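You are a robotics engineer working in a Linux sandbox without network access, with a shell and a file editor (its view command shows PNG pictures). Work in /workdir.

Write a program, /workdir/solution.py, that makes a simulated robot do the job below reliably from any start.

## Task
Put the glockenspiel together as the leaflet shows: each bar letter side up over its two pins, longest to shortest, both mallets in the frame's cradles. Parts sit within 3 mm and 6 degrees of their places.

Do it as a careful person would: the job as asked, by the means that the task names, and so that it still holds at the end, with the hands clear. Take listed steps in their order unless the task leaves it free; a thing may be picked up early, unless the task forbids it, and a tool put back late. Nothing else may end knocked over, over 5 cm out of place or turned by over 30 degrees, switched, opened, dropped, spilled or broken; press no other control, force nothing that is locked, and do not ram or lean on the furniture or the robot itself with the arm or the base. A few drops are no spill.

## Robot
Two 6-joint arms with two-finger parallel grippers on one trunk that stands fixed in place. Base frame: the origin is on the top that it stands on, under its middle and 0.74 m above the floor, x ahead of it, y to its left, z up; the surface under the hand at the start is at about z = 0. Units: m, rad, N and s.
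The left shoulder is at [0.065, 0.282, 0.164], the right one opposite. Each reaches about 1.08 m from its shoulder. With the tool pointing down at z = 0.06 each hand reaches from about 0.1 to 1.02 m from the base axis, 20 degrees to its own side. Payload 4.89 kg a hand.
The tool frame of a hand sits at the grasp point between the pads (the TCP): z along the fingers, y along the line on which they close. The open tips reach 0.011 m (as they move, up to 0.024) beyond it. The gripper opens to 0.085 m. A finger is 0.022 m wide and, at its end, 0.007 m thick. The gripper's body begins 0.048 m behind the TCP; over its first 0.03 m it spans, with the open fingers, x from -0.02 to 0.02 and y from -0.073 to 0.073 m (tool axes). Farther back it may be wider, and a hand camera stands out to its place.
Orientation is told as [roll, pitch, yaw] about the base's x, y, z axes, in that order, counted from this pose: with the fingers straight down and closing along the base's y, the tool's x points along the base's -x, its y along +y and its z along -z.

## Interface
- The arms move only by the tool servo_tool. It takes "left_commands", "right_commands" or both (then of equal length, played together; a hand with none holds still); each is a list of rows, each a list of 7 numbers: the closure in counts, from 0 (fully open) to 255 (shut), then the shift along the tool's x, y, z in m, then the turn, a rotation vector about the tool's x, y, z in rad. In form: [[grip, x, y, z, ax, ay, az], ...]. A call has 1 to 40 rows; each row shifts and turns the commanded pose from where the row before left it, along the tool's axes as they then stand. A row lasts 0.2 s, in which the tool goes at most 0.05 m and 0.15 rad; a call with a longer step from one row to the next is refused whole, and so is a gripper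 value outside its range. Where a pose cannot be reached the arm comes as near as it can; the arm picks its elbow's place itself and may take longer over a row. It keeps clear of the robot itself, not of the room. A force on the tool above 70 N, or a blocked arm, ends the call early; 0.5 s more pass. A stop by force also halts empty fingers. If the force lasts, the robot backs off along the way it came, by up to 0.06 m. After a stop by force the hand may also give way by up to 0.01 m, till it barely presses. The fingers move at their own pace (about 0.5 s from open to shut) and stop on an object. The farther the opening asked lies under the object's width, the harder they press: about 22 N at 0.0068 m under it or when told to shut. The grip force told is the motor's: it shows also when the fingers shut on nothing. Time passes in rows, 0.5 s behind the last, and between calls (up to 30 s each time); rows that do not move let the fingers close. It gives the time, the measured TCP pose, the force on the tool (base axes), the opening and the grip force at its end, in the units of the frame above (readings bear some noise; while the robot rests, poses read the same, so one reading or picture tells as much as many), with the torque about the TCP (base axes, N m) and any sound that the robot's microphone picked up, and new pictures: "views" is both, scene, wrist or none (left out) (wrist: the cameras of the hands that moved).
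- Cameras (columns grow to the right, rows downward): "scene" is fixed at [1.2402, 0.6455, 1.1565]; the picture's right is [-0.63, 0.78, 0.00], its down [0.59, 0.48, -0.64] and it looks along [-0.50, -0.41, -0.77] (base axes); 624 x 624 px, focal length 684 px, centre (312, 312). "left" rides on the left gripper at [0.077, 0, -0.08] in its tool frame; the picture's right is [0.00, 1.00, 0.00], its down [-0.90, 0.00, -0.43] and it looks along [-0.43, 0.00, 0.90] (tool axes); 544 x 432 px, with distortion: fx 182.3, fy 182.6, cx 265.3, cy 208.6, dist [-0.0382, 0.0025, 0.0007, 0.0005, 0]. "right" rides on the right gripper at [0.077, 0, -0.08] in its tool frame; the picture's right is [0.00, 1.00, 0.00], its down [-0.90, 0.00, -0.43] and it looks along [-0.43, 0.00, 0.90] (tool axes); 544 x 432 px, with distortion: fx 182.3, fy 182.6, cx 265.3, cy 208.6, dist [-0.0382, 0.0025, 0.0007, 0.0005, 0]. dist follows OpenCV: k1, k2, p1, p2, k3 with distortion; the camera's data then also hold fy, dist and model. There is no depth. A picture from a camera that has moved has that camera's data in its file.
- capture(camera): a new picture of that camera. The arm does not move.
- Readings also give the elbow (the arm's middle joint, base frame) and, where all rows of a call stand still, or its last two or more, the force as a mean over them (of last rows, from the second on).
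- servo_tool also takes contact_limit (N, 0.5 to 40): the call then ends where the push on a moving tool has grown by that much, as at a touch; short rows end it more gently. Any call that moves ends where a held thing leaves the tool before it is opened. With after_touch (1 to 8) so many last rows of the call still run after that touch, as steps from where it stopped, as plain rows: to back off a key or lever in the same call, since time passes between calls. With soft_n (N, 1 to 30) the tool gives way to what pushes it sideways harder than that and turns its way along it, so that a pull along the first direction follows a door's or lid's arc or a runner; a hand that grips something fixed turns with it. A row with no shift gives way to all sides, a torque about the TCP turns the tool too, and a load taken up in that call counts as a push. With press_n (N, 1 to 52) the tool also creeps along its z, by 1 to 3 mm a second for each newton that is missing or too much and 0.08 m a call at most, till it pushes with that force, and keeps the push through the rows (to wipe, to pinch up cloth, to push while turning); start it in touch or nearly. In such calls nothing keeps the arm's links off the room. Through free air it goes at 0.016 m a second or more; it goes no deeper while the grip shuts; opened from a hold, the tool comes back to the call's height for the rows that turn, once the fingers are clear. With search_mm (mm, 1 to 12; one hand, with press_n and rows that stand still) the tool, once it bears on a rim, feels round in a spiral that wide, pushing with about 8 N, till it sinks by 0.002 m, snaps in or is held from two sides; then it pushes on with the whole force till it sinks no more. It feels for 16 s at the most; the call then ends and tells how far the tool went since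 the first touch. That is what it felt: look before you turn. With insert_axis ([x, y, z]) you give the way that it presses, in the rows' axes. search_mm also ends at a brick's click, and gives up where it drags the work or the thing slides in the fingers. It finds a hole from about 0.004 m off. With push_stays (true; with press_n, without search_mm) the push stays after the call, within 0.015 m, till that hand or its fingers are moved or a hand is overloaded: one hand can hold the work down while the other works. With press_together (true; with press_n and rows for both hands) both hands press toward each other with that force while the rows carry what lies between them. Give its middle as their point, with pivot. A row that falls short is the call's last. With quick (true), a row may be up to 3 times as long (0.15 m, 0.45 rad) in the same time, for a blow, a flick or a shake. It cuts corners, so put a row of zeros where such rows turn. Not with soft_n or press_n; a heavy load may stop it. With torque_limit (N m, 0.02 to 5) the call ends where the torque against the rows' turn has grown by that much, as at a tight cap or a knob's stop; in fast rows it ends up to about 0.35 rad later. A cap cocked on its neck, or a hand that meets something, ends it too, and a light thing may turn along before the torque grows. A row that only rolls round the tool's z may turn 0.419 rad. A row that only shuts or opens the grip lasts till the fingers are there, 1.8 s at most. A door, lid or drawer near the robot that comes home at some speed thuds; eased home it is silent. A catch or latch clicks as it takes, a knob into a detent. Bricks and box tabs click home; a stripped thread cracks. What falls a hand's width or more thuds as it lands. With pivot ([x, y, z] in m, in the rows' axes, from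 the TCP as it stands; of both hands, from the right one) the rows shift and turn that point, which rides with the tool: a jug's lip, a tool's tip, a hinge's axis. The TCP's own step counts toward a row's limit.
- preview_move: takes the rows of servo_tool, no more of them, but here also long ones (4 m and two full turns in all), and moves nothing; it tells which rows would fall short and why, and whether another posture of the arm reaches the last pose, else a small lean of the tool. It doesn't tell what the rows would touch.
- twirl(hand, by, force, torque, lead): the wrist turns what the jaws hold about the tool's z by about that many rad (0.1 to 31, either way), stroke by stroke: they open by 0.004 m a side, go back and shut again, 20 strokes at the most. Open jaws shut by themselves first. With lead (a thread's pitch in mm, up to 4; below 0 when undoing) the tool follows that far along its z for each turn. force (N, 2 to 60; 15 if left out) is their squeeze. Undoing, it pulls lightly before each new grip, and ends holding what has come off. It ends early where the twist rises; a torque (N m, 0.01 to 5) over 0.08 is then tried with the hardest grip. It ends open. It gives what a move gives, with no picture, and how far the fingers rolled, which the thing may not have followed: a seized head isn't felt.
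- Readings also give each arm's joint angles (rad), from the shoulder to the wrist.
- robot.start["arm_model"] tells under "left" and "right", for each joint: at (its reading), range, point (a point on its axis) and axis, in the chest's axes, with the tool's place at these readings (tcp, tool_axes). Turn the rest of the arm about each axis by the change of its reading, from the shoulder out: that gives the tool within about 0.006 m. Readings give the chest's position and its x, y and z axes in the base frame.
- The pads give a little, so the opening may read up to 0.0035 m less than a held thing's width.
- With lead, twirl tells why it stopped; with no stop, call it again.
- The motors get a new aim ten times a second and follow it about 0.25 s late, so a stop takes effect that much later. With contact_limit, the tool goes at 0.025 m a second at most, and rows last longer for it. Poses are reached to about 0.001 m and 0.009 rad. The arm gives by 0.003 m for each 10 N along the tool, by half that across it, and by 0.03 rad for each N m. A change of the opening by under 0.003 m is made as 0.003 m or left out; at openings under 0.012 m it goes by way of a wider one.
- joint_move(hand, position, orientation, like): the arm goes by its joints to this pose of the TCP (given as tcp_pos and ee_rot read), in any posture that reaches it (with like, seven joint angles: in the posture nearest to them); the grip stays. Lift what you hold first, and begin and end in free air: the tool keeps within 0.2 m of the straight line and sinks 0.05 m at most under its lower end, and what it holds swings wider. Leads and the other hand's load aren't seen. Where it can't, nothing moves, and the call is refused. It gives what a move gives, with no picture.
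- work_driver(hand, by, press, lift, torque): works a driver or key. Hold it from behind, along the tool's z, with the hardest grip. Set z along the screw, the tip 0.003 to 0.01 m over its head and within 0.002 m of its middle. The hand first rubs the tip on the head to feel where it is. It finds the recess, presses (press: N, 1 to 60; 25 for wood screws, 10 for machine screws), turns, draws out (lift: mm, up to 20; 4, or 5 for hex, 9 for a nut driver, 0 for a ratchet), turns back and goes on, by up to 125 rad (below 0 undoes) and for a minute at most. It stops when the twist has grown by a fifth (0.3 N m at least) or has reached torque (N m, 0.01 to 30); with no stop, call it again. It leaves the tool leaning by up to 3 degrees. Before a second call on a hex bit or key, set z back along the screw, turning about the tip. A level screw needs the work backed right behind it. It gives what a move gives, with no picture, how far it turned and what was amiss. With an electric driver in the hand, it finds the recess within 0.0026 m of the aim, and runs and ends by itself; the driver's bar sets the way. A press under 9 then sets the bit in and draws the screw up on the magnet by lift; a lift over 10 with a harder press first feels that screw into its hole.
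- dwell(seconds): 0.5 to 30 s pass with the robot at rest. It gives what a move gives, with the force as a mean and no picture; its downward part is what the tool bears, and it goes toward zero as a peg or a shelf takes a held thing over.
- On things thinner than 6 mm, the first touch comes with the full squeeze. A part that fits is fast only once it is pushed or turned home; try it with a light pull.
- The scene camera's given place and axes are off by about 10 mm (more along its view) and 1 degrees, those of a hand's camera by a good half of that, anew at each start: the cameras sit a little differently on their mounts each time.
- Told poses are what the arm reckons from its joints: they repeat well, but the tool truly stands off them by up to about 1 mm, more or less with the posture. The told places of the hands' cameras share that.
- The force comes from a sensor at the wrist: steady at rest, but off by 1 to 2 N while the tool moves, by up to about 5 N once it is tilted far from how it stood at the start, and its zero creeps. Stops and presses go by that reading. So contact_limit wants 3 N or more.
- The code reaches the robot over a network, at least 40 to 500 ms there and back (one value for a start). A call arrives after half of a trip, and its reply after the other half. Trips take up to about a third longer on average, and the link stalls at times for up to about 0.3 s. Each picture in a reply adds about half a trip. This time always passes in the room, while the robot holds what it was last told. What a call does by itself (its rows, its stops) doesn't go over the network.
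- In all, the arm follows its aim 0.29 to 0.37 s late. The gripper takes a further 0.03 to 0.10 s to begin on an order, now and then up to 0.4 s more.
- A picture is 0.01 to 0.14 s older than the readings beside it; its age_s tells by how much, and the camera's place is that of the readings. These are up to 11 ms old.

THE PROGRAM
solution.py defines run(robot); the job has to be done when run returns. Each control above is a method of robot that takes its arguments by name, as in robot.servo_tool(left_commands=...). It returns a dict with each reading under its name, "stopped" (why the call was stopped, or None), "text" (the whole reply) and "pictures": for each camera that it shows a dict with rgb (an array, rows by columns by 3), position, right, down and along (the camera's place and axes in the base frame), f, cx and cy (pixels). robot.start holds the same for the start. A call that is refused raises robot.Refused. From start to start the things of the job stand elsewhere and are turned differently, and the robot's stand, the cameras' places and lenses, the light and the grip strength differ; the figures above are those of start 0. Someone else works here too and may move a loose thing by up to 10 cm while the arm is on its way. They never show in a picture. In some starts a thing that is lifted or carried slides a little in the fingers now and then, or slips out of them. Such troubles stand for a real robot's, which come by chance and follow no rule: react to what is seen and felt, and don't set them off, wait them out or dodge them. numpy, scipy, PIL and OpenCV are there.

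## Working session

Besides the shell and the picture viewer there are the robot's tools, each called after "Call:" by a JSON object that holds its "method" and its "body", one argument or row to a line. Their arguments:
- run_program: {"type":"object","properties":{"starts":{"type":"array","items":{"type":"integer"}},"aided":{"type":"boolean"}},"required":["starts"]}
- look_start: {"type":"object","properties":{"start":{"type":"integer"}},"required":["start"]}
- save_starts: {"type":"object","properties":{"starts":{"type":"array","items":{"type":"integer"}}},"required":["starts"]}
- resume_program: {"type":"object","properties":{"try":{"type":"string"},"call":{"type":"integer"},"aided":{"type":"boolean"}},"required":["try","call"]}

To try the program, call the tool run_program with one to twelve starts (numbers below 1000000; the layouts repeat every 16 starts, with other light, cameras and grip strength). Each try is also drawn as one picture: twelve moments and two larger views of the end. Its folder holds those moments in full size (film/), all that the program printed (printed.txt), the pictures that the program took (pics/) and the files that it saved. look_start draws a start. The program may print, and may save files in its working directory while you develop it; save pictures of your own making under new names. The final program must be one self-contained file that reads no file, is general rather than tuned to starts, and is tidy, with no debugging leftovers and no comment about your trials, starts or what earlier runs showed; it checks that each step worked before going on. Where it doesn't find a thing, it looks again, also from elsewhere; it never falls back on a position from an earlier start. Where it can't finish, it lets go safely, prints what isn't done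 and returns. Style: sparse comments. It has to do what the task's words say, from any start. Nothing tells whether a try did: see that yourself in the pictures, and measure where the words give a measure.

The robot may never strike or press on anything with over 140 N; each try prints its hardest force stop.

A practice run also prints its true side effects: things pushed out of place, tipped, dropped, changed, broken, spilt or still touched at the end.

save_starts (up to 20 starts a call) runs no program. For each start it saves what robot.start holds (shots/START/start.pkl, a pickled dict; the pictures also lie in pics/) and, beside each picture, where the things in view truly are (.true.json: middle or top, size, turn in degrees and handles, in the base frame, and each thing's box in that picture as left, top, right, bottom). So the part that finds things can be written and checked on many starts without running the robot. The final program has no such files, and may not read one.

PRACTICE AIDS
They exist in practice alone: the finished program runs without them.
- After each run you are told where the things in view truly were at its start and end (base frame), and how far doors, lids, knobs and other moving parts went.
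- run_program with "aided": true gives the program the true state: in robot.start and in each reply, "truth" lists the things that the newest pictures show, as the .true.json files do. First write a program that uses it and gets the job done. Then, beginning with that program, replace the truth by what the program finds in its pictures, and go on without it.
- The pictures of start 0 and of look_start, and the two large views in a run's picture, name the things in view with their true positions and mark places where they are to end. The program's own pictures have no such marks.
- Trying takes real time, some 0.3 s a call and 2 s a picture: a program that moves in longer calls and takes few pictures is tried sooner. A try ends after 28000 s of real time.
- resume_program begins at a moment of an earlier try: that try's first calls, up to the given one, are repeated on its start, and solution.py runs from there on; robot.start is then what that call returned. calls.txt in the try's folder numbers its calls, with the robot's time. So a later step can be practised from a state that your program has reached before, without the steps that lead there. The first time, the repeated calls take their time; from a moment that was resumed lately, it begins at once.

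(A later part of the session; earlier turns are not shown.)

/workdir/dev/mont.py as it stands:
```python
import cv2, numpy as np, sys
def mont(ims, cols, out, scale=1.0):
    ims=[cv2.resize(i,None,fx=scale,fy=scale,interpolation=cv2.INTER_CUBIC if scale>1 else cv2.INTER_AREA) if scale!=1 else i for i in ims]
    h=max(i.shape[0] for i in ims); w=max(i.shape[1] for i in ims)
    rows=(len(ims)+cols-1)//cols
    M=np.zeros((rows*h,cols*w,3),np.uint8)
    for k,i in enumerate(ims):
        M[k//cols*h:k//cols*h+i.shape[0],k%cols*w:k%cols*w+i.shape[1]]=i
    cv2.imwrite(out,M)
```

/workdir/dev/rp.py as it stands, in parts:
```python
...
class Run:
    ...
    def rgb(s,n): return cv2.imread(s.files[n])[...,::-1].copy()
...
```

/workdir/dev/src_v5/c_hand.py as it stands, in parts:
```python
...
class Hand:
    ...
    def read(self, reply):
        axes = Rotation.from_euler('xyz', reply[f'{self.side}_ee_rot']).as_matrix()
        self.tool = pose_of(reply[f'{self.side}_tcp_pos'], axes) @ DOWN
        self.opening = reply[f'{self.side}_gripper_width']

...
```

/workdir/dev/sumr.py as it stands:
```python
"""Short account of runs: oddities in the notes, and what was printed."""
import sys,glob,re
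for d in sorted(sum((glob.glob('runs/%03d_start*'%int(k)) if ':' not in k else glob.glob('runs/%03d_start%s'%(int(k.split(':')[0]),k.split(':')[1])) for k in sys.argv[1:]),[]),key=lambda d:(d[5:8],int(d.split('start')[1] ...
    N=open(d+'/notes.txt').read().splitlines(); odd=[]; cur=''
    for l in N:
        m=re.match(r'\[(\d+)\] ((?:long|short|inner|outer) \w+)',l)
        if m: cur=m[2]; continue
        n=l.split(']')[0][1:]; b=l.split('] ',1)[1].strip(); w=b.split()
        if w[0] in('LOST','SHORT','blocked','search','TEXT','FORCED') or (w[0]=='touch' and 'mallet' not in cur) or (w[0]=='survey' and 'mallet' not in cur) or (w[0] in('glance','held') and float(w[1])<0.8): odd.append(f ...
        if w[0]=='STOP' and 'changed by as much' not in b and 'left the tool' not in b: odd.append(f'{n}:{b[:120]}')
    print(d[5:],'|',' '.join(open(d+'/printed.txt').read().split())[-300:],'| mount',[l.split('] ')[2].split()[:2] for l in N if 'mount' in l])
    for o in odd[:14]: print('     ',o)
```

Call:
{"method": "run_program", "body": {
  "starts": [2102,2028,2126,2134,2143,2107,2046,2063,2049,2083,81],
  "aided": true
}}

```text
start 2102: the program ran to its end; ended at 1276 s after 493 calls; force stops 1, the hardest at 70 N; side effects: none; picture: runs/037_start2102/film.png
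truly, at the start (base frame, m): glockenspiel frame middle [0.458, 0.07, 0.031], turned 88.0 degrees; long red tone bar middle [0.41, -0.263, 0.023], turned -178.0 degrees; long orange tone bar middle [0.407, 0.473, 0.023], turned 162.0 degrees; long yellow tone bar middle [0.554, -0.259, 0.023], turned -178.0 degrees; long green tone bar middle [0.543, 0.427, 0.023], turned 162.0 degrees; long teal tone bar middle [0.314, -0.266, 0.023], turned -178.0 degrees; long blue tone bar middle [0.458, -0.262, 0.023], turned -178.0 degrees; long purple tone bar middle [0.452, 0.457, 0.023], turned 162.0 degrees; short red tone bar middle [0.362, -0.264, 0.023], turned -178.0 degrees; short orange tone bar middle [0.316, 0.503, 0.023], turned 162.0 degrees; short yellow tone bar middle [0.602, -0.258, 0.023], turned -178.0 degrees; short green tone bar middle [0.361, 0.488, 0.023], turned 162.0 degrees; short teal tone bar middle [0.498, 0.442, 0.023], turned 162.0 degrees; short blue tone bar middle [0.506, -0.26, 0.023], turned -178.0 degrees; red-headed mallet middle [0.637, 0.11, 0.031], turned 89.0 degrees; red-headed mallet middle [0.6, 0.11, 0.031], turned -91.0 degrees
truly, at the end (base frame, m): glockenspiel frame middle [0.458, 0.07, 0.031], turned 88.0 degrees; long red tone bar middle [0.415, -0.109, 0.048], turned 88.0 degrees; long orange tone bar middle [0.415, -0.08, 0.048], turned 88.0 degrees; long yellow tone bar middle [0.417, -0.049, 0.048], turned 88.0 degrees; long green tone bar middle [0.418, -0.02, 0.048], turned 88.0 degrees; long teal tone bar middle [0.419, 0.011, 0.048], turned 88.0 degrees; long blue tone bar middle [0.42, 0.04, 0.048], turned 88.0 degrees; long purple tone bar middle [0.449, 0.336, 0.007], turned 83.0 degrees; short red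 tone bar middle [0.422, 0.101, 0.048], turned 88.0 degrees; short orange tone bar middle [0.422, 0.13, 0.048], turned 87.0 degrees; short yellow tone bar middle [0.425, 0.161, 0.048], turned 88.0 degrees; short green tone bar middle [0.425, 0.19, 0.048], turned 88.0 degrees; short teal tone bar middle [0.426, 0.221, 0.048], turned 86.0 degrees; short blue tone bar middle [0.427, 0.251, 0.048], turned 88.0 degrees; red-headed mallet middle [0.542, 0.066, 0.032], turned 88.0 degrees; red-headed mallet middle [0.512, 0.067, 0.032], turned -92.0 degrees
Not in place: long purple bar.
cpu 308.0

start 2028: the program ran to its end; ended at 616 s after 260 calls; force stops 0; side effects: none; picture: runs/037_start2028/film.png
truly, at the start (base frame, m): glockenspiel frame middle [0.464, 0.073, 0.031], turned 91.0 degrees; long red tone bar middle [0.417, -0.269, 0.023], turned 180.0 degrees; long orange tone bar middle [0.369, 0.463, 0.023], turned -163.0 degrees; long yellow tone bar middle [0.561, -0.269, 0.023], turned 180.0 degrees; long green tone bar middle [0.506, 0.505, 0.023], turned -163.0 degrees; long teal tone bar middle [0.321, -0.269, 0.023], turned 180.0 degrees; long blue tone bar middle [0.465, -0.269, 0.023], turned 180.0 degrees; long purple tone bar middle [0.414, 0.477, 0.023], turned -163.0 degrees; short red tone bar middle [0.369, -0.269, 0.023], turned 180.0 degrees; short orange tone bar middle [0.277, 0.435, 0.023], turned -163.0 degrees; short yellow tone bar middle [0.609, -0.269, 0.023], turned 180.0 degrees; short green tone bar middle [0.323, 0.449, 0.023], turned -163.0 degrees; short teal tone bar middle [0.46, 0.491, 0.023], turned -163.0 degrees; short blue tone bar middle [0.513, -0.269, 0.023], turned 180.0 degrees;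 red-headed mallet middle [0.653, 0.049, 0.031], turned 99.0 degrees; red-headed mallet middle [0.617, 0.044, 0.031], turned -81.0 degrees
truly, at the end (base frame, m): glockenspiel frame middle [0.464, 0.073, 0.031], turned 91.0 degrees; long red tone bar middle [0.43, -0.107, 0.048], turned 90.0 degrees; long orange tone bar middle [0.428, -0.078, 0.048], turned 90.0 degrees; long yellow tone bar middle [0.429, -0.047, 0.048], turned 91.0 degrees; long green tone bar middle [0.428, -0.017, 0.048], turned 93.0 degrees; long teal tone bar middle [0.428, 0.012, 0.048], turned 91.0 degrees; long blue tone bar middle [0.428, 0.043, 0.048], turned 91.0 degrees; long purple tone bar middle [0.426, 0.073, 0.048], turned 92.0 degrees; short red tone bar middle [0.427, 0.102, 0.048], turned 91.0 degrees; short orange tone bar middle [0.425, 0.132, 0.048], turned 91.0 degrees; short yellow tone bar middle [0.426, 0.163, 0.048], turned 91.0 degrees; short green tone bar middle [0.425, 0.192, 0.048], turned 92.0 degrees; short teal tone bar middle [0.424, 0.223, 0.048], turned 91.0 degrees; short blue tone bar middle [0.424, 0.252, 0.048], turned 91.0 degrees; red-headed mallet middle [0.549, 0.074, 0.032], turned 91.0 degrees; red-headed mallet middle [0.518, 0.074, 0.032], turned -89.0 degrees
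The glockenspiel is together.
cpu 102.4

start 2126: the program ran to its end; ended at 581 s after 261 calls; force stops 0; side effects: none; picture: runs/037_start2126/film.png
truly, at the start (base frame, m): glockenspiel frame middle [0.438, -0.034, 0.031], turned 88.0 degrees; long red tone bar middle [0.416, -0.37, 0.023], turned -180.0 degrees; long orange tone bar middle [0.468, 0.35, 0.023], turned 180.0 degrees; long yellow tone bar middle [0.56, -0.37, 0.023], turned -180.0 degrees; long green tone bar middle [0.612, 0.349, 0.023], turned 180.0 degrees; long teal tone bar middle [0.32, -0.37, 0.023], turned -180.0 degrees; long blue tone bar middle [0.464, -0.37, 0.023], turned -180.0 degrees; long purple tone bar middle [0.516, 0.349, 0.023], turned 180.0 degrees; short red tone bar middle [0.368, -0.37, 0.023], turned -180.0 degrees; short orange tone bar middle [0.372, 0.351, 0.023], turned 180.0 degrees; short yellow tone bar middle [0.608, -0.37, 0.023], turned -180.0 degrees; short green tone bar middle [0.42, 0.35, 0.023], turned 180.0 degrees; short teal tone bar middle [0.564, 0.349, 0.023], turned 180.0 degrees; short blue tone bar middle [0.512, -0.37, 0.023], turned -180.0 degrees; red-headed mallet middle [0.638, 0.046, 0.031], turned 75.0 degrees; red-headed mallet middle [0.603, 0.055, 0.031], turned -105.0 degrees
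truly, at the end (base frame, m): glockenspiel frame middle [0.438, -0.034, 0.031], turned 88.0 degrees; long red tone bar middle [0.396, -0.212, 0.048], turned 88.0 degrees; long orange tone bar middle [0.397, -0.182, 0.048], turned 88.0 degrees; long yellow tone bar middle [0.398, -0.152, 0.048], turned 89.0 degrees; long green tone bar middle [0.399, -0.123, 0.048], turned 88.0 degrees; long teal tone bar middle [0.4, -0.093, 0.048], turned 87.0 degrees; long blue tone bar middle [0.401, -0.063, 0.048], turned 89.0 degrees; long purple tone bar middle [0.402, -0.032, 0.048], turned 88.0 degrees; short red tone bar middle [0.401, -0.002, 0.048], turned 88.0 degrees; short orange tone bar middle [0.404, 0.026, 0.048], turned 88.0 degrees; short yellow tone bar middle [0.404, 0.057, 0.048], turned 88.0 degrees; short green tone bar middle [0.405, 0.087, 0.048], turned 88.0 degrees; short teal tone bar middle [0.406, 0.118, 0.048], turned 90.0 degrees; short blue tone bar middle [0.407, 0.147, 0.048], turned 89.0 degrees; red-headed mallet middle [0.523, -0.036, 0.032], turned 88.0 degrees; red-headed mallet middle [0.492, -0.035, 0.032], turned -91.0 degrees
The glockenspiel is together.
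cpu 96.2

start 2134: the program ran to its end; ended at 616 s after 263 calls; force stops 0; side effects: none; picture: runs/037_start2134/film.png
truly, at the start (base frame, m): glockenspiel frame middle [0.458, 0.07, 0.031], turned 88.0 degrees; long red tone bar middle [0.41, -0.263, 0.023], turned -178.0 degrees; long orange tone bar middle [0.407, 0.473, 0.023], turned 162.0 degrees; long yellow tone bar middle [0.554, -0.259, 0.023], turned -178.0 degrees; long green tone bar middle [0.543, 0.427, 0.023], turned 162.0 degrees; long teal tone bar middle [0.314, -0.266, 0.023], turned -178.0 degrees; long blue tone bar middle [0.458, -0.262, 0.023], turned -178.0 degrees; long purple tone bar middle [0.452, 0.457, 0.023], turned 162.0 degrees; short red tone bar middle [0.362, -0.264, 0.023], turned -178.0 degrees; short orange tone bar middle [0.316, 0.503, 0.023], turned 162.0 degrees; short yellow tone bar middle [0.602, -0.258, 0.023], turned -178.0 degrees; short green tone bar middle [0.361, 0.488, 0.023], turned 162.0 degrees; short teal tone bar middle [0.498, 0.442, 0.023], turned 162.0 degrees; short blue tone bar middle [0.506, -0.26, 0.023], turned -178.0 degrees; red-headed mallet middle [0.637, 0.11, 0.031], turned 89.0 degrees; red-headed mallet middle [0.6, 0.11, 0.031], turned -91.0 degrees
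truly, at the end (base frame, m): glockenspiel frame middle [0.458, 0.07, 0.031], turned 88.0 degrees; long red tone bar middle [0.415, -0.109, 0.048], turned 88.0 degrees; long orange tone bar middle [0.416, -0.08, 0.048], turned 88.0 degrees; long yellow tone bar middle [0.417, -0.049, 0.048], turned 87.0 degrees; long green tone bar middle [0.418, -0.019, 0.048], turned 88.0 degrees; long teal tone bar middle [0.419, 0.011, 0.048], turned 88.0 degrees; long blue tone bar middle [0.421, 0.041, 0.048], turned 88.0 degrees; long purple tone bar middle [0.421, 0.07, 0.048], turned 88.0 degrees; short red tone bar middle [0.422, 0.101, 0.048], turned 88.0 degrees; short orange tone bar middle [0.423, 0.13, 0.048], turned 88.0 degrees; short yellow tone bar middle [0.425, 0.161, 0.048], turned 88.0 degrees; short green tone bar middle [0.425, 0.19, 0.048], turned 87.0 degrees; short teal tone bar middle [0.426, 0.22, 0.048], turned 88.0 degrees; short blue tone bar middle [0.427, 0.251, 0.048], turned 88.0 degrees; red-headed mallet middle [0.542, 0.067, 0.032], turned 88.0 degrees; red-headed mallet middle [0.512, 0.068, 0.032], turned -92.0 degrees
The glockenspiel is together.
cpu 107.8

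start 2143: the program ran to its end; ended at 630 s after 261 calls; force stops 0; side effects: none; picture: runs/037_start2143/film.png
truly, at the start (base frame, m): glockenspiel frame middle [0.445, 0.032, 0.031], turned 88.0 degrees; long red tone bar middle [0.451, -0.308, 0.023], turned 174.0 degrees; long orange tone bar middle [0.476, 0.411, 0.023], turned 165.0 degrees; long yellow tone bar middle [0.595, -0.322, 0.023], turned 174.0 degrees; long green tone bar middle [0.614, 0.372, 0.023], turned 165.0 degrees; long teal tone bar middle [0.356, -0.298, 0.023], turned 174.0 degrees; long blue tone bar middle [0.499, -0.312, 0.023], turned 174.0 degrees; long purple tone bar middle [0.522, 0.398, 0.023], turned 165.0 degrees; short red tone bar middle [0.404, -0.303, 0.023], turned 174.0 degrees; short orange tone bar middle [0.383, 0.436, 0.023], turned 165.0 degrees; short yellow tone bar middle [0.643, -0.326, 0.023], turned 174.0 degrees; short green tone bar middle [0.429, 0.424, 0.023], turned 165.0 degrees; short teal tone bar middle [0.568, 0.385, 0.023], turned 165.0 degrees; short blue tone bar middle [0.547, -0.317, 0.023], turned 174.0 degrees; red-headed mallet middle [0.652, 0.101, 0.031], turned 99.0 degrees; red-headed mallet middle [0.615, 0.095, 0.031], turned -81.0 degrees
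truly, at the end (base frame, m): glockenspiel frame middle [0.445, 0.032, 0.031], turned 88.0 degrees; long red tone bar middle [0.401, -0.147, 0.048], turned 88.0 degrees; long orange tone bar middle [0.403, -0.118, 0.048], turned 87.0 degrees; long yellow tone bar middle [0.403, -0.087, 0.048], turned 88.0 degrees; long green tone bar middle [0.405, -0.057, 0.048], turned 88.0 degrees; long teal tone bar middle [0.406, -0.027, 0.048], turned 88.0 degrees; long blue tone bar middle [0.406, 0.003, 0.048], turned 88.0 degrees; long purple tone bar middle [0.408, 0.033, 0.048], turned 88.0 degrees; short red tone bar middle [0.41, 0.062, 0.048], turned 88.0 degrees; short orange tone bar middle [0.409, 0.093, 0.048], turned 88.0 degrees; short yellow tone bar middle [0.412, 0.123, 0.048], turned 88.0 degrees; short green tone bar middle [0.412, 0.154, 0.048], turned 87.0 degrees; short teal tone bar middle [0.413, 0.182, 0.048], turned 88.0 degrees; short blue tone bar middle [0.414, 0.213, 0.048], turned 87.0 degrees; red-headed mallet middle [0.53, 0.028, 0.032], turned 88.0 degrees; red-headed mallet middle [0.499, 0.029, 0.032], turned -92.0 degrees
The glockenspiel is together.
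cpu 92.7

start 2107: the program ran to its end; ended at 553 s after 260 calls; force stops 0; side effects: none; picture: runs/037_start2107/film.png
truly, at the start (base frame, m): glockenspiel frame middle [0.441, 0.036, 0.031], turned 94.0 degrees; long red tone bar middle [0.365, -0.321, 0.023], turned 179.0 degrees; long orange tone bar middle [0.488, 0.406, 0.023], turned -174.0 degrees; long yellow tone bar middle [0.509, -0.323, 0.023], turned 179.0 degrees; long green tone bar middle [0.631, 0.421, 0.023], turned -174.0 degrees; long teal tone bar middle [0.269, -0.32, 0.023], turned 179.0 degrees; long blue tone bar middle [0.413, -0.322, 0.023], turned 179.0 degrees; long purple tone bar middle [0.536, 0.411, 0.023], turned -174.0 degrees; short red tone bar middle [0.317, -0.32, 0.023], turned 179.0 degrees; short orange tone bar middle [0.392, 0.397, 0.023], turned -174.0 degrees; short yellow tone bar middle [0.557, -0.323, 0.023], turned 179.0 degrees; short green tone bar middle [0.44, 0.401, 0.023], turned -174.0 degrees; short teal tone bar middle [0.583, 0.416, 0.023], turned -174.0 degrees; short blue tone bar middle [0.461, -0.322, 0.023], turned 179.0 degrees; red-headed mallet middle [0.637, -0.01, 0.031], turned 97.0 degrees; red-headed mallet middle [0.6, -0.014, 0.031], turned -83.0 degrees
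truly, at the end (base frame, m): glockenspiel frame middle [0.441, 0.036, 0.031], turned 94.0 degrees; long red tone bar middle [0.417, -0.146, 0.048], turned 94.0 degrees; long orange tone bar middle [0.414, -0.116, 0.048], turned 95.0 degrees; long yellow tone bar middle [0.413, -0.087, 0.048], turned 93.0 degrees; long green tone bar middle [0.41, -0.056, 0.048], turned 94.0 degrees; long teal tone bar middle [0.408, -0.028, 0.048], turned 94.0 degrees; long blue tone bar middle [0.407, 0.003, 0.048], turned 94.0 degrees; long purple tone bar middle [0.403, 0.033, 0.048], turned 94.0 degrees; short red tone bar middle [0.402, 0.063, 0.048], turned 95.0 degrees; short orange tone bar middle [0.4, 0.094, 0.048], turned 93.0 degrees; short yellow tone bar middle [0.398, 0.123, 0.048], turned 94.0 degrees; short green tone bar middle [0.396, 0.154, 0.048], turned 94.0 degrees; short teal tone bar middle [0.395, 0.183, 0.048], turned 94.0 degrees; short blue tone bar middle [0.393, 0.212, 0.048], turned 94.0 degrees; red-headed mallet middle [0.525, 0.042, 0.032], turned 94.0 degrees; red-headed mallet middle [0.495, 0.039, 0.032], turned -86.0 degrees
The glockenspiel is together.
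cpu 77.2

start 2046: the program ran to its end; ended at 563 s after 261 calls; force stops 0; side effects: none; picture: runs/037_start2046/film.png
truly, at the start (base frame, m): glockenspiel frame middle [0.438, -0.034, 0.031], turned 88.0 degrees; long red tone bar middle [0.416, -0.37, 0.023], turned -180.0 degrees; long orange tone bar middle [0.468, 0.35, 0.023], turned 180.0 degrees; long yellow tone bar middle [0.56, -0.37, 0.023], turned -180.0 degrees; long green tone bar middle [0.612, 0.349, 0.023], turned 180.0 degrees; long teal tone bar middle [0.32, -0.37, 0.023], turned -180.0 degrees; long blue tone bar middle [0.464, -0.37, 0.023], turned -180.0 degrees; long purple tone bar middle [0.516, 0.349, 0.023], turned 180.0 degrees; short red tone bar middle [0.368, -0.37, 0.023], turned -180.0 degrees; short orange tone bar middle [0.372, 0.351, 0.023], turned 180.0 degrees; short yellow tone bar middle [0.608, -0.37, 0.023], turned -180.0 degrees; short green tone bar middle [0.42, 0.35, 0.023], turned 180.0 degrees; short teal tone bar middle [0.564, 0.349, 0.023], turned 180.0 degrees; short blue tone bar middle [0.512, -0.37, 0.023], turned -180.0 degrees; red-headed mallet middle [0.638, 0.046, 0.031], turned 75.0 degrees; red-headed mallet middle [0.603, 0.055, 0.031], turned -105.0 degrees
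truly, at the end (base frame, m): glockenspiel frame middle [0.438, -0.034, 0.031], turned 88.0 degrees; long red tone bar middle [0.397, -0.212, 0.048], turned 88.0 degrees; long orange tone bar middle [0.397, -0.183, 0.048], turned 88.0 degrees; long yellow tone bar middle [0.398, -0.152, 0.048], turned 89.0 degrees; long green tone bar middle [0.398, -0.122, 0.048], turned 88.0 degrees; long teal tone bar middle [0.4, -0.094, 0.048], turned 88.0 degrees; long blue tone bar middle [0.401, -0.063, 0.048], turned 88.0 degrees; long purple tone bar middle [0.401, -0.032, 0.048], turned 88.0 degrees; short red tone bar middle [0.403, -0.003, 0.048], turned 88.0 degrees; short orange tone bar middle [0.403, 0.027, 0.048], turned 89.0 degrees; short yellow tone bar middle [0.405, 0.056, 0.048], turned 88.0 degrees; short green tone bar middle [0.405, 0.087, 0.048], turned 88.0 degrees; short teal tone bar middle [0.406, 0.117, 0.048], turned 88.0 degrees; short blue tone bar middle [0.407, 0.147, 0.048], turned 88.0 degrees; red-headed mallet middle [0.523, -0.037, 0.032], turned 89.0 degrees; red-headed mallet middle [0.492, -0.036, 0.032], turned -91.0 degrees
The glockenspiel is together.
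cpu 87.5

start 2063: the program ran to its end; ended at 582 s after 261 calls; force stops 0; side effects: none; picture: runs/037_start2063/film.png
truly, at the start (base frame, m): glockenspiel frame middle [0.445, 0.032, 0.031], turned 88.0 degrees; long red tone bar middle [0.451, -0.308, 0.023], turned 174.0 degrees; long orange tone bar middle [0.476, 0.411, 0.023], turned 165.0 degrees; long yellow tone bar middle [0.595, -0.322, 0.023], turned 174.0 degrees; long green tone bar middle [0.614, 0.372, 0.023], turned 165.0 degrees; long teal tone bar middle [0.356, -0.298, 0.023], turned 174.0 degrees; long blue tone bar middle [0.499, -0.312, 0.023], turned 174.0 degrees; long purple tone bar middle [0.522, 0.398, 0.023], turned 165.0 degrees; short red tone bar middle [0.404, -0.303, 0.023], turned 174.0 degrees; short orange tone bar middle [0.383, 0.436, 0.023], turned 165.0 degrees; short yellow tone bar middle [0.643, -0.326, 0.023], turned 174.0 degrees; short green tone bar middle [0.429, 0.424, 0.023], turned 165.0 degrees; short teal tone bar middle [0.568, 0.385, 0.023], turned 165.0 degrees; short blue tone bar middle [0.547, -0.317, 0.023], turned 174.0 degrees; red-headed mallet middle [0.652, 0.101, 0.031], turned 99.0 degrees; red-headed mallet middle [0.615, 0.095, 0.031], turned -81.0 degrees
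truly, at the end (base frame, m): glockenspiel frame middle [0.445, 0.032, 0.031], turned 88.0 degrees; long red tone bar middle [0.401, -0.146, 0.048], turned 88.0 degrees; long orange tone bar middle [0.402, -0.118, 0.048], turned 88.0 degrees; long yellow tone bar middle [0.403, -0.087, 0.048], turned 89.0 degrees; long green tone bar middle [0.405, -0.057, 0.048], turned 88.0 degrees; long teal tone bar middle [0.406, -0.026, 0.048], turned 88.0 degrees; long blue tone bar middle [0.407, 0.003, 0.048], turned 88.0 degrees; long purple tone bar middle [0.407, 0.033, 0.048], turned 89.0 degrees; short red tone bar middle [0.41, 0.063, 0.048], turned 86.0 degrees; short orange tone bar middle [0.41, 0.093, 0.048], turned 86.0 degrees; short yellow tone bar middle [0.412, 0.124, 0.048], turned 88.0 degrees; short green tone bar middle [0.412, 0.153, 0.048], turned 87.0 degrees; short teal tone bar middle [0.414, 0.183, 0.048], turned 88.0 degrees; short blue tone bar middle [0.416, 0.212, 0.048], turned 87.0 degrees; red-headed mallet middle [0.53, 0.028, 0.032], turned 88.0 degrees; red-headed mallet middle [0.498, 0.03, 0.032], turned -92.0 degrees
The glockenspiel is together.
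cpu 96.2

start 2049: the program ran to its end; ended at 610 s after 270 calls; force stops 0; side effects: none; picture: runs/037_start2049/film.png
truly, at the start (base frame, m): glockenspiel frame middle [0.448, 0.013, 0.031], turned 90.0 degrees; long red tone bar middle [0.455, -0.32, 0.023], turned -178.0 degrees; long orange tone bar middle [0.473, 0.389, 0.023], turned 165.0 degrees; long yellow tone bar middle [0.599, -0.316, 0.023], turned -178.0 degrees; long green tone bar middle [0.612, 0.352, 0.023], turned 165.0 degrees; long teal tone bar middle [0.359, -0.322, 0.023], turned -178.0 degrees; long blue tone bar middle [0.503, -0.318, 0.023], turned -178.0 degrees; long purple tone bar middle [0.519, 0.377, 0.023], turned 165.0 degrees; short red tone bar middle [0.407, -0.321, 0.023], turned -178.0 degrees; short orange tone bar middle [0.38, 0.414, 0.023], turned 165.0 degrees; short yellow tone bar middle [0.647, -0.314, 0.023], turned -178.0 degrees; short green tone bar middle [0.426, 0.402, 0.023], turned 165.0 degrees; short teal tone bar middle [0.565, 0.364, 0.023], turned 165.0 degrees; short blue tone bar middle [0.551, -0.317, 0.023], turned -178.0 degrees; red-headed mallet middle [0.646, 0.006, 0.031], turned 89.0 degrees; red-headed mallet middle [0.609, 0.007, 0.031], turned -91.0 degrees
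truly, at the end (base frame, m): glockenspiel frame middle [0.448, 0.013, 0.031], turned 90.0 degrees; long red tone bar middle [0.41, -0.166, 0.048], turned 90.0 degrees; long orange tone bar middle [0.41, -0.136, 0.048], turned 90.0 degrees; long yellow tone bar middle [0.41, -0.107, 0.048], turned 90.0 degrees; long green tone bar middle [0.411, -0.077, 0.048], turned 90.0 degrees; long teal tone bar middle [0.41, -0.046, 0.048], turned 90.0 degrees; long blue tone bar middle [0.411, -0.017, 0.048], turned 89.0 degrees; long purple tone bar middle [0.411, 0.014, 0.048], turned 90.0 degrees; short red tone bar middle [0.411, 0.043, 0.048], turned 90.0 degrees; short orange tone bar middle [0.411, 0.074, 0.048], turned 89.0 degrees; short yellow tone bar middle [0.412, 0.103, 0.048], turned 89.0 degrees; short green tone bar middle [0.412, 0.134, 0.048], turned 89.0 degrees; short teal tone bar middle [0.412, 0.164, 0.048], turned 89.0 degrees; short blue tone bar middle [0.412, 0.192, 0.048], turned 90.0 degrees; red-headed mallet middle [0.532, 0.013, 0.032], turned 89.0 degrees; red-headed mallet middle [0.501, 0.013, 0.032], turned -91.0 degrees
The glockenspiel is together.
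cpu 111.2

start 2083: the program ran to its end; ended at 616 s after 260 calls; force stops 0; side effects: none; picture: runs/037_start2083/film.png
truly, at the start (base frame, m): glockenspiel frame middle [0.449, -0.012, 0.031], turned 90.0 degrees; long red tone bar middle [0.457, -0.355, 0.023], turned -174.0 degrees; long orange tone bar middle [0.397, 0.366, 0.023], turned -176.0 degrees; long yellow tone bar middle [0.6, -0.341, 0.023], turned -174.0 degrees; long green tone bar middle [0.541, 0.376, 0.023], turned -176.0 degrees; long teal tone bar middle [0.361, -0.364, 0.023], turned -174.0 degrees; long blue tone bar middle [0.505, -0.35, 0.023], turned -174.0 degrees; long purple tone bar middle [0.445, 0.369, 0.023], turned -176.0 degrees; short red tone bar middle [0.409, -0.359, 0.023], turned -174.0 degrees; short orange tone bar middle [0.301, 0.36, 0.023], turned -176.0 degrees; short yellow tone bar middle [0.648, -0.336, 0.023], turned -174.0 degrees; short green tone bar middle [0.349, 0.363, 0.023], turned -176.0 degrees; short teal tone bar middle [0.493, 0.373, 0.023], turned -176.0 degrees; short blue tone bar middle [0.552, -0.345, 0.023], turned -174.0 degrees; red-headed mallet middle [0.636, -0.005, 0.031], turned 84.0 degrees; red-headed mallet middle [0.599, -0.001, 0.031], turned -96.0 degrees
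truly, at the end (base frame, m): glockenspiel frame middle [0.449, -0.012, 0.031], turned 90.0 degrees; long red tone bar middle [0.413, -0.193, 0.048], turned 91.0 degrees; long orange tone bar middle [0.413, -0.161, 0.048], turned 90.0 degrees; long yellow tone bar middle [0.413, -0.133, 0.048], turned 91.0 degrees; long green tone bar middle [0.413, -0.102, 0.048], turned 90.0 degrees; long teal tone bar middle [0.413, -0.073, 0.048], turned 91.0 degrees; long blue tone bar middle [0.412, -0.042, 0.048], turned 90.0 degrees; long purple tone bar middle [0.412, -0.012, 0.048], turned 90.0 degrees; short red tone bar middle [0.411, 0.018, 0.048], turned 90.0 degrees; short orange tone bar middle [0.412, 0.048, 0.048], turned 90.0 degrees; short yellow tone bar middle [0.411, 0.077, 0.048], turned 90.0 degrees; short green tone bar middle [0.412, 0.107, 0.048], turned 90.0 degrees; short teal tone bar middle [0.411, 0.137, 0.048], turned 91.0 degrees; short blue tone bar middle [0.411, 0.168, 0.048], turned 90.0 degrees; red-headed mallet middle [0.534, -0.012, 0.032], turned 91.0 degrees; red-headed mallet middle [0.503, -0.011, 0.032], turned -89.0 degrees
The glockenspiel is together.
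cpu 96.2

start 81: the program ran to its end; ended at 620 s after 276 calls; force stops 0; side effects: none; picture: runs/037_start81/film.png
truly, at the start (base frame, m): glockenspiel frame middle [0.448, 0.013, 0.031], turned 90.0 degrees; long red tone bar middle [0.455, -0.32, 0.023], turned -178.0 degrees; long orange tone bar middle [0.473, 0.389, 0.023], turned 165.0 degrees; long yellow tone bar middle [0.599, -0.316, 0.023], turned -178.0 degrees; long green tone bar middle [0.612, 0.352, 0.023], turned 165.0 degrees; long teal tone bar middle [0.359, -0.322, 0.023], turned -178.0 degrees; long blue tone bar middle [0.503, -0.318, 0.023], turned -178.0 degrees; long purple tone bar middle [0.519, 0.377, 0.023], turned 165.0 degrees; short red tone bar middle [0.407, -0.321, 0.023], turned -178.0 degrees; short orange tone bar middle [0.38, 0.414, 0.023], turned 165.0 degrees; short yellow tone bar middle [0.647, -0.315, 0.023], turned -178.0 degrees; short green tone bar middle [0.426, 0.402, 0.023], turned 165.0 degrees; short teal tone bar middle [0.566, 0.364, 0.023], turned 165.0 degrees; short blue tone bar middle [0.551, -0.317, 0.023], turned -178.0 degrees; red-headed mallet middle [0.646, 0.006, 0.031], turned 89.0 degrees; red-headed mallet middle [0.609, 0.006, 0.031], turned -91.0 degrees
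truly, at the end (base frame, m): glockenspiel frame middle [0.448, 0.013, 0.031], turned 90.0 degrees; long red tone bar middle [0.41, -0.166, 0.048], turned 90.0 degrees; long orange tone bar middle [0.41, -0.137, 0.048], turned 90.0 degrees; long yellow tone bar middle [0.41, -0.106, 0.048], turned 90.0 degrees; long green tone bar middle [0.411, -0.077, 0.048], turned 90.0 degrees; long teal tone bar middle [0.411, -0.047, 0.048], turned 89.0 degrees; long blue tone bar middle [0.411, -0.017, 0.048], turned 89.0 degrees; long purple tone bar middle [0.411, 0.014, 0.048], turned 90.0 degrees; short red tone bar middle [0.412, 0.044, 0.048], turned 90.0 degrees; short orange tone bar middle [0.412, 0.073, 0.048], turned 90.0 degrees; short yellow tone bar middle [0.411, 0.103, 0.048], turned 90.0 degrees; short green tone bar middle [0.412, 0.133, 0.048], turned 90.0 degrees; short teal tone bar middle [0.412, 0.163, 0.048], turned 90.0 degrees; short blue tone bar middle [0.413, 0.193, 0.048], turned 90.0 degrees; red-headed mallet middle [0.532, 0.013, 0.032], turned 89.0 degrees; red-headed mallet middle [0.502, 0.012, 0.032], turned -90.0 degrees
The glockenspiel is together.
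cpu 109.3
```

```bash
cd /workdir && python dev/sumr.py 37 | cut -c1-200; awk '/long purple/{f=1} f' runs/037_start2102/notes.txt | cut -c1-170 | head -70
```

```text
037_start81 | The glockenspiel is together. cpu 109.3 | mount [['22', '0.089'], ['19', '0.052']]
      50:long orange:glance 0.76 [ 0.4  0.9  2.6  0.5 21.5  7.2]
      59:long orange:survey long orange bar [((1.0), [0.4098, -0.137, 0.0484], (-3.139), (-
      73:long yellow:glance 0.73 [-0.  -0.2  2.5  0.2 28.4  1.1]
      81:long yellow:survey long yellow bar [((1.0), [0.4101, -0.1061, 0.0484], (3.137), (-
037_start2028 | The glockenspiel is together. cpu 102.4 | mount [['22', '0.081'], ['17', '0.057']]
      148:short orange:held 0.78 [-0.8 -0.1 -0.2  0.3  2.4 -5.5]
      178:short green:held 0.74 [-0.3 -0.1 -0.2  0.4 -3.6 -2.6]
037_start2046 | The glockenspiel is together. cpu 87.5 | mount [['22', '0.059'], ['19', '0.059']]
      163:short yellow:held 0.77 [ 0.4 -0.3  0.7  0.1 -2.4 -4.8]
037_start2049 | The glockenspiel is together. cpu 111.2 | mount [['21', '0.089'], ['19', '0.059']]
      57:long yellow:LOST 0.0 [ 0.5988 -0.3147  0.057 ]
      63:long yellow:survey long yellow bar [((1.0), [0.5997, -0.3154, 0.0234], (1.591), (-
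037_start2063 | The glockenspiel is together. cpu 96.2 | mount [['19', '0.067'], ['18', '0.049']]
037_start2083 | The glockenspiel is together. cpu 96.2 | mount [['21', '0.07'], ['18', '0.084']]
037_start2102 | Not in place: long purple bar. cpu 308.0 | mount [['22', '0.093'], ['17', '0.082']]
      83:long teal:glance 0.0 [-0.3  0.4 -0.2 -0.1 -6.7 -3.3]
      91:long teal:survey long teal bar [((0.99), [0.3137, -0.2655, 0.0225], (-1.542), (-
      125:long purple:TEXT heard: thud
      125:long purple:LOST 0.0 [0.4393 0.2971 0.1111]
      131:long purple:survey long purple bar [((1.0), [0.4489, 0.3361, 0.0072], (3.021), (0.
      133:long purple:blocked 0.017272860958653276
      147:long purple:survey long purple bar [((1.0), [0.449, 0.3361, 0.0065], (3.022), (-0.
      149:long purple:blocked 0.013240523712761885
      154:long purple:SHORT [ 1.8 -2.6 -0.3 -9.  -4.   7. ] [0.48 0.32 0.5 ]
      163:long purple:survey long purple bar [((1.0), [0.449, 0.3357, 0.0071], (-0.12), (-0.
      165:STOP stopped in row 15 (left hand): the force on the tool passed its limit at 70 N (the readings are from after the stop
      165:long purple:blocked 0.013256160781540106
      179:long purple:survey long purple bar [((1.0), [0.4488, 0.3359, 0.0069], (3.022), (-0
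      181:long purple:blocked 0.012959601988083422
037_start2107 | The glockenspiel is together. cpu 77.2 | mount [['21', '0.109'], ['17', '0.068']]
037_start2126 | The glockenspiel is together. cpu 96.2 | mount [['21', '0.047'], ['18', '0.058']]
      51:long yellow:SHORT [ 2.6  1.3  1.1  2.  -2.  -5. ] [0.48 0.32 0.5 ]
037_start2134 | The glockenspiel is together. cpu 107.8 | mount [['22', '0.055'], ['16', '0.039']]
037_start2143 | The glockenspiel is together. cpu 92.7 | mount [['22', '0.113'], ['19', '0.059']]
[117] long purple bar
[120]   glance 1.0 [-0.3 -0.1  0.  -0.3 -5.6  0.5]
[120]     letter [0.88 0.74 0.   0.  ]
[120]   astray? [[2.11, -140.18, -4.87], [-14.45, -117.95, -4.87]] [0.   0.   1.28]
[120]   astray? [[2.11, -140.18, -4.87], [-14.45, -117.95, -4.87]] [0.   0.   1.28]
[120]   grasp left 0.013 0.036 True 0.003
[125]    STOP stopped in row 13 (left hand): the held thing left the tool; the commanded pose is now the measured one
[125]    TEXT heard: thud
[125]   LOST 0.0 [0.4393 0.2971 0.1111]
[131]   survey long purple bar [((1.0), [0.4489, 0.3361, 0.0072], (3.021), (0.003), (-0.35)), ((1.0), [0.4489, 0.3361, 0.0072], (3.021), (0.003), (-0.36)), ((1.0), [0.448
[131]     letter [0.87 0.72 0.   0.  ]
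[131]   astray? [[-6.34, -87.28, -8.12], [-6.42, -89.29, -8.08]] [-0.353  0.012 -0.086]
[131]   astray? [[-6.34, -87.28, -8.12], [-6.42, -89.29, -8.08]] [-0.353  0.012 -0.086]
[131]   grasp left 0.013 0.036 False -0.0
[133]    STOP stopped in row 14 (left hand): the force on the tool changed by as much as was asked; the commanded pose now lies on the row's line, as far along as the too
[133]   blocked 0.017272860958653276
[137]   glance 0.99 [-0.6  0.5 -1.1 -1.2  2.6  7.6]
[140] frame [([0.4203, 0.0708, -0.0005], (-0.034), [{'felt': (236, 268), 'pin': (152, 184), 'cradle': (152, 160)}]), ([0.4214, 0.1011, -0.0106], (-0.033), [{'felt': (215,
[147]   survey long purple bar [((1.0), [0.449, 0.3361, 0.0065], (3.022), (-0.001), (-0.35)), ((1.0), [0.449, 0.3361, 0.0066], (3.021), (-0.003), (-0.35)), ((1.0), [0.449
[147]     letter [0.87 0.74 0.   0.  ]
[147]   astray? [[-6.46, -87.36, -8.22], [-6.55, -89.34, -8.24]] [-0.355  0.016 -0.084]
[147]   astray? [[-6.46, -87.36, -8.22], [-6.55, -89.34, -8.24]] [-0.355  0.016 -0.084]
[147]   grasp left 0.013 0.03 False 0.012
[149]    STOP stopped in row 15 (left hand): the force on the tool changed by as much as was asked; the commanded pose now lies on the row's line, as far along as the too
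[149]   blocked 0.013240523712761885
[153]   glance 0.99 [-0.6  0.6 -1.1 -1.5 10.9  0.7]
[154]    SHORT [ 1.8 -2.6 -0.3 -9.  -4.   7. ] [0.48 0.32 0.5 ]
[156] frame [([0.4205, 0.0708, -0.0004], (-0.034), [{'felt': (247, 268), 'pin': (148, 184), 'cradle': (152, 163)}]), ([0.421, 0.0885, -0.0069], (-0.034), [{'felt': (225, 
[163]   survey long purple bar [((1.0), [0.449, 0.3357, 0.0071], (-0.12), (-0.001), (0.35)), ((1.0), [0.449, 0.3357, 0.0071], (-0.12), (-0.001), (0.36)), ((1.0), [0.449, 
[163]     letter [0.75 0.87 0.   0.  ]
[163]   astray? [[-6.38, -87.23, -8.12], [-6.47, -89.2, -8.11]] [-0.361  0.015 -0.084]
[163]   astray? [[-6.38, -87.23, -8.12], [-6.47, -89.2, -8.11]] [-0.361  0.015 -0.084]
[163]   grasp left 0.013 0.03 False -0.012
[165]    STOP stopped in row 15 (left hand): the force on the tool passed its limit at 70 N (the readings are from after the stop); the commanded pose is now the measured
[165]   blocked 0.013256160781540106
[169]   glance 0.99 [-0.1 -0.  -0.6 -2.2 -1.5  2.6]
[172] frame [([0.4206, 0.0709, -0.0002], (-0.034), [{'felt': (244, 268), 'pin': (132, 184), 'cradle': (152, 163)}]), ([0.4216, 0.1012, -0.0109], (-0.033), [{'felt': (218,
[179]   survey long purple bar [((1.0), [0.4488, 0.3359, 0.0069], (3.022), (-0.001), (-0.34)), ((1.0), [0.4488, 0.3359, 0.0069], (3.022), (-0.001), (-0.36)), ((1.0), [0.4
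[179]     letter [0.86 0.74 0.   0.  ]
[179]   astray? [[-6.29, -87.27, -8.15], [-6.38, -89.24, -8.16]] [-0.351  0.016 -0.084]
[179]   astray? [[-6.29, -87.27, -8.15], [-6.38, -89.24, -8.16]] [-0.351  0.016 -0.084]
[179]   grasp left 0.013 0.03 False 0.024
[181]    STOP stopped in row 15 (left hand): the force on the tool changed by as much as was asked; the commanded pose now lies on the row's line, as far along as the too
[181]   blocked 0.012959601988083422
[185]   glance 0.97 [-0.6  0.1 -0.9 -1.5 13.4  1.7]
[188] frame [([0.4205, 0.0707, -0.0005], (-0.034), [{'felt': (239, 269), 'pin': (145, 184), 'cradle': (154, 162)}]), ([0.4216, 0.1013, -0.0109], (-0.034), [{'felt': (221,
[195]   survey long purple bar [((1.0), [0.4489, 0.3359, 0.0068], (3.023), (0.003), (-0.35)), ((1.0), [0.4489, 0.3359, 0.0068], (3.023), (0.004), (-0.34)), ((1.0), [0.448
[195]     letter [0.85 0.75 0.   0.  ]
[195]   astray? [[-6.36, -87.34, -8.19], [-6.45, -89.3, -8.15]] [-0.359  0.013 -0.084]
[195]   astray? [[-6.36, -87.34, -8.19], [-6.45, -89.3, -8.15]] [-0.359  0.013 -0.084]
[195]   grasp left 0.013 0.03 False -0.024
[197]    STOP stopped in row 14 (left hand): the force on the tool changed by as much as was asked; the commanded pose now lies on the row's line, as far along as the too
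[197]   blocked 0.014267254336302333
[201]   glance 0.97 [-1.1  0.4 -1.3 -1.6 11.8  3.6]
[204] frame [([0.4202, 0.0708, -0.0005], (-0.034), [{'felt': (242, 266), 'pin': (145, 184), 'cradle': (156, 162)}]), ([0.4212, 0.0994, -0.0105], (-0.034), [{'felt': (216,
[211]   survey long purple bar [((1.0), [0.4489, 0.336, 0.0069], (3.022), (0.002), (-0.36)), ((1.0), [0.4489, 0.336, 0.0069], (3.023), (0.002), (-0.35)), ((1.0), [0.4489,
[211]     letter [0.86 0.75 0.   0.  ]
[211]   astray? [[-6.44, -87.33, -8.18], [-6.53, -89.3, -8.14]] [-0.366  0.013 -0.084]
[211]   astray? [[-6.44, -87.33, -8.18], [-6.53, -89.3, -8.14]] [-0.366  0.013 -0.084]
[211]   grasp left 0.013 0.03 False 0.0
[213]    STOP stopped in row 14 (left hand): the force on the tool changed by as much as was asked; the commanded pose now lies on the row's line, as far along as the too
[213]   blocked 0.013955334063350307
[217]   glance 0.99 [-0.3 -0.1 -0.5  0.6  4.   6.8]
[220] frame [([0.4202, 0.0706, -0.0005], (-0.035), [{'felt': (239, 268), 'pin': (140, 184), 'cradle': (154, 164)}]), ([0.4212, 0.101, -0.0112], (-0.033), [{'felt': (227, 
[227]   survey long purple bar [((1.0), [0.4491, 0.3359, 0.0068], (3.023), (0.001), (-0.35)), ((1.0), [0.449, 0.336, 0.0069], (3.023), (0.0), (-0.36)), ((1.0), [0.449, 0.
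[227]     letter [0.85 0.76 0.   0.  ]
[227]   astray? [[-6.48, -87.42, -8.18], [-6.56, -89.36, -8.16]] [-0.359  0.014 -0.083]
[227]   astray? [[-6.48, -87.42, -8.18], [-6.56, -89.36, -8.16]] [-0.359  0.014 -0.083]
[227]   grasp left 0.013 0.03 False 0.012
[229]    STOP stopped in row 15 (left hand): the force on the tool changed by as much as was asked; the commanded pose now lies on the row's line, as far along as the too
```

```bash
cd /workdir && python - <<'E'
import sys; sys.path.insert(0,'dev')
exec(open('dev/rp.py').read())
r=Run('37:2102'); ns=[n for n in r.looks if 124<n<140]; print(ns)
cv2.imwrite('/tmp/a.png',np.hstack([r.rgb(n)[...,::-1] for n in ns[:3]]))
for n in (133,134,149,165,166):
    c=r.calls[n]['r']; print(n,c['left_tcp_pos'],c['left_ee_rot'],c['left_force'],c['left_gripper_width'],r.calls[n]['kw'].get('contact_limit'),len(r.calls[n]['kw']['left_commands']))
print(r.calls[165]['r']['text'][:700])
E
```

```text
[127, 129, 131, 137]
133 [0.4482, 0.3255, 0.038] [0.344, 0.005, -0.124] [0.8, 2.0, 1.2] 0.0357 5 16
134 [0.4476, 0.3245, 0.0399] [0.347, 0.005, -0.124] [0.4, -0.7, 0.1] 0.0363 None 2
149 [0.4361, 0.3277, 0.0333] [0.342, 0.0, -0.117] [0.0, 0.1, 2.5] 0.0291 5 16
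165 [0.4596, 0.3229, 0.0339] [0.344, 0.003, -0.122] [-0.1, -1.1, 1.2] 0.0295 5 16
166 [0.4597, 0.323, 0.0356] [0.344, 0.002, -0.12] [0.2, -1.0, 0.3] 0.0295 None 2
time_s: 408.9
left_tcp_pos: [0.4596, 0.3229, 0.0339]
left_ee_rot: [0.344, 0.003, -0.122]
left_force: [-0.1, -1.1, 1.2]
left_ft_torque: [0.09, 0.01, -0.01]
left_gripper_width: 0.0295
left_finger_force: 0.0
left_joint angles: [0.112, 0.192, 0.0, 2.334, 2.525, 1.915, -0.01]
left_elbow: [0.139, 0.4042, 0.5812]
right_tcp_pos: [0.4794, -0.3196, 0.4991]
right_ee_rot: [-0.002, -0.004, 0.0]
right_force: [0.0, -0.2, 0.1]
right_ft_torque: [0.01, -0.03, -0.01]
right_gripper_width: 0.036
right_finger_force: 0.0
right_joint angles: [-0.08, -0.12, 0.0, 1.286, 1.169, 1.573, -0.079]
right_elbow: [0.0091, -0.4089, 0.5861]
left joints allow a turn about the tool's z of: [2.967, -2.967]
chest position: [-0.0001
```

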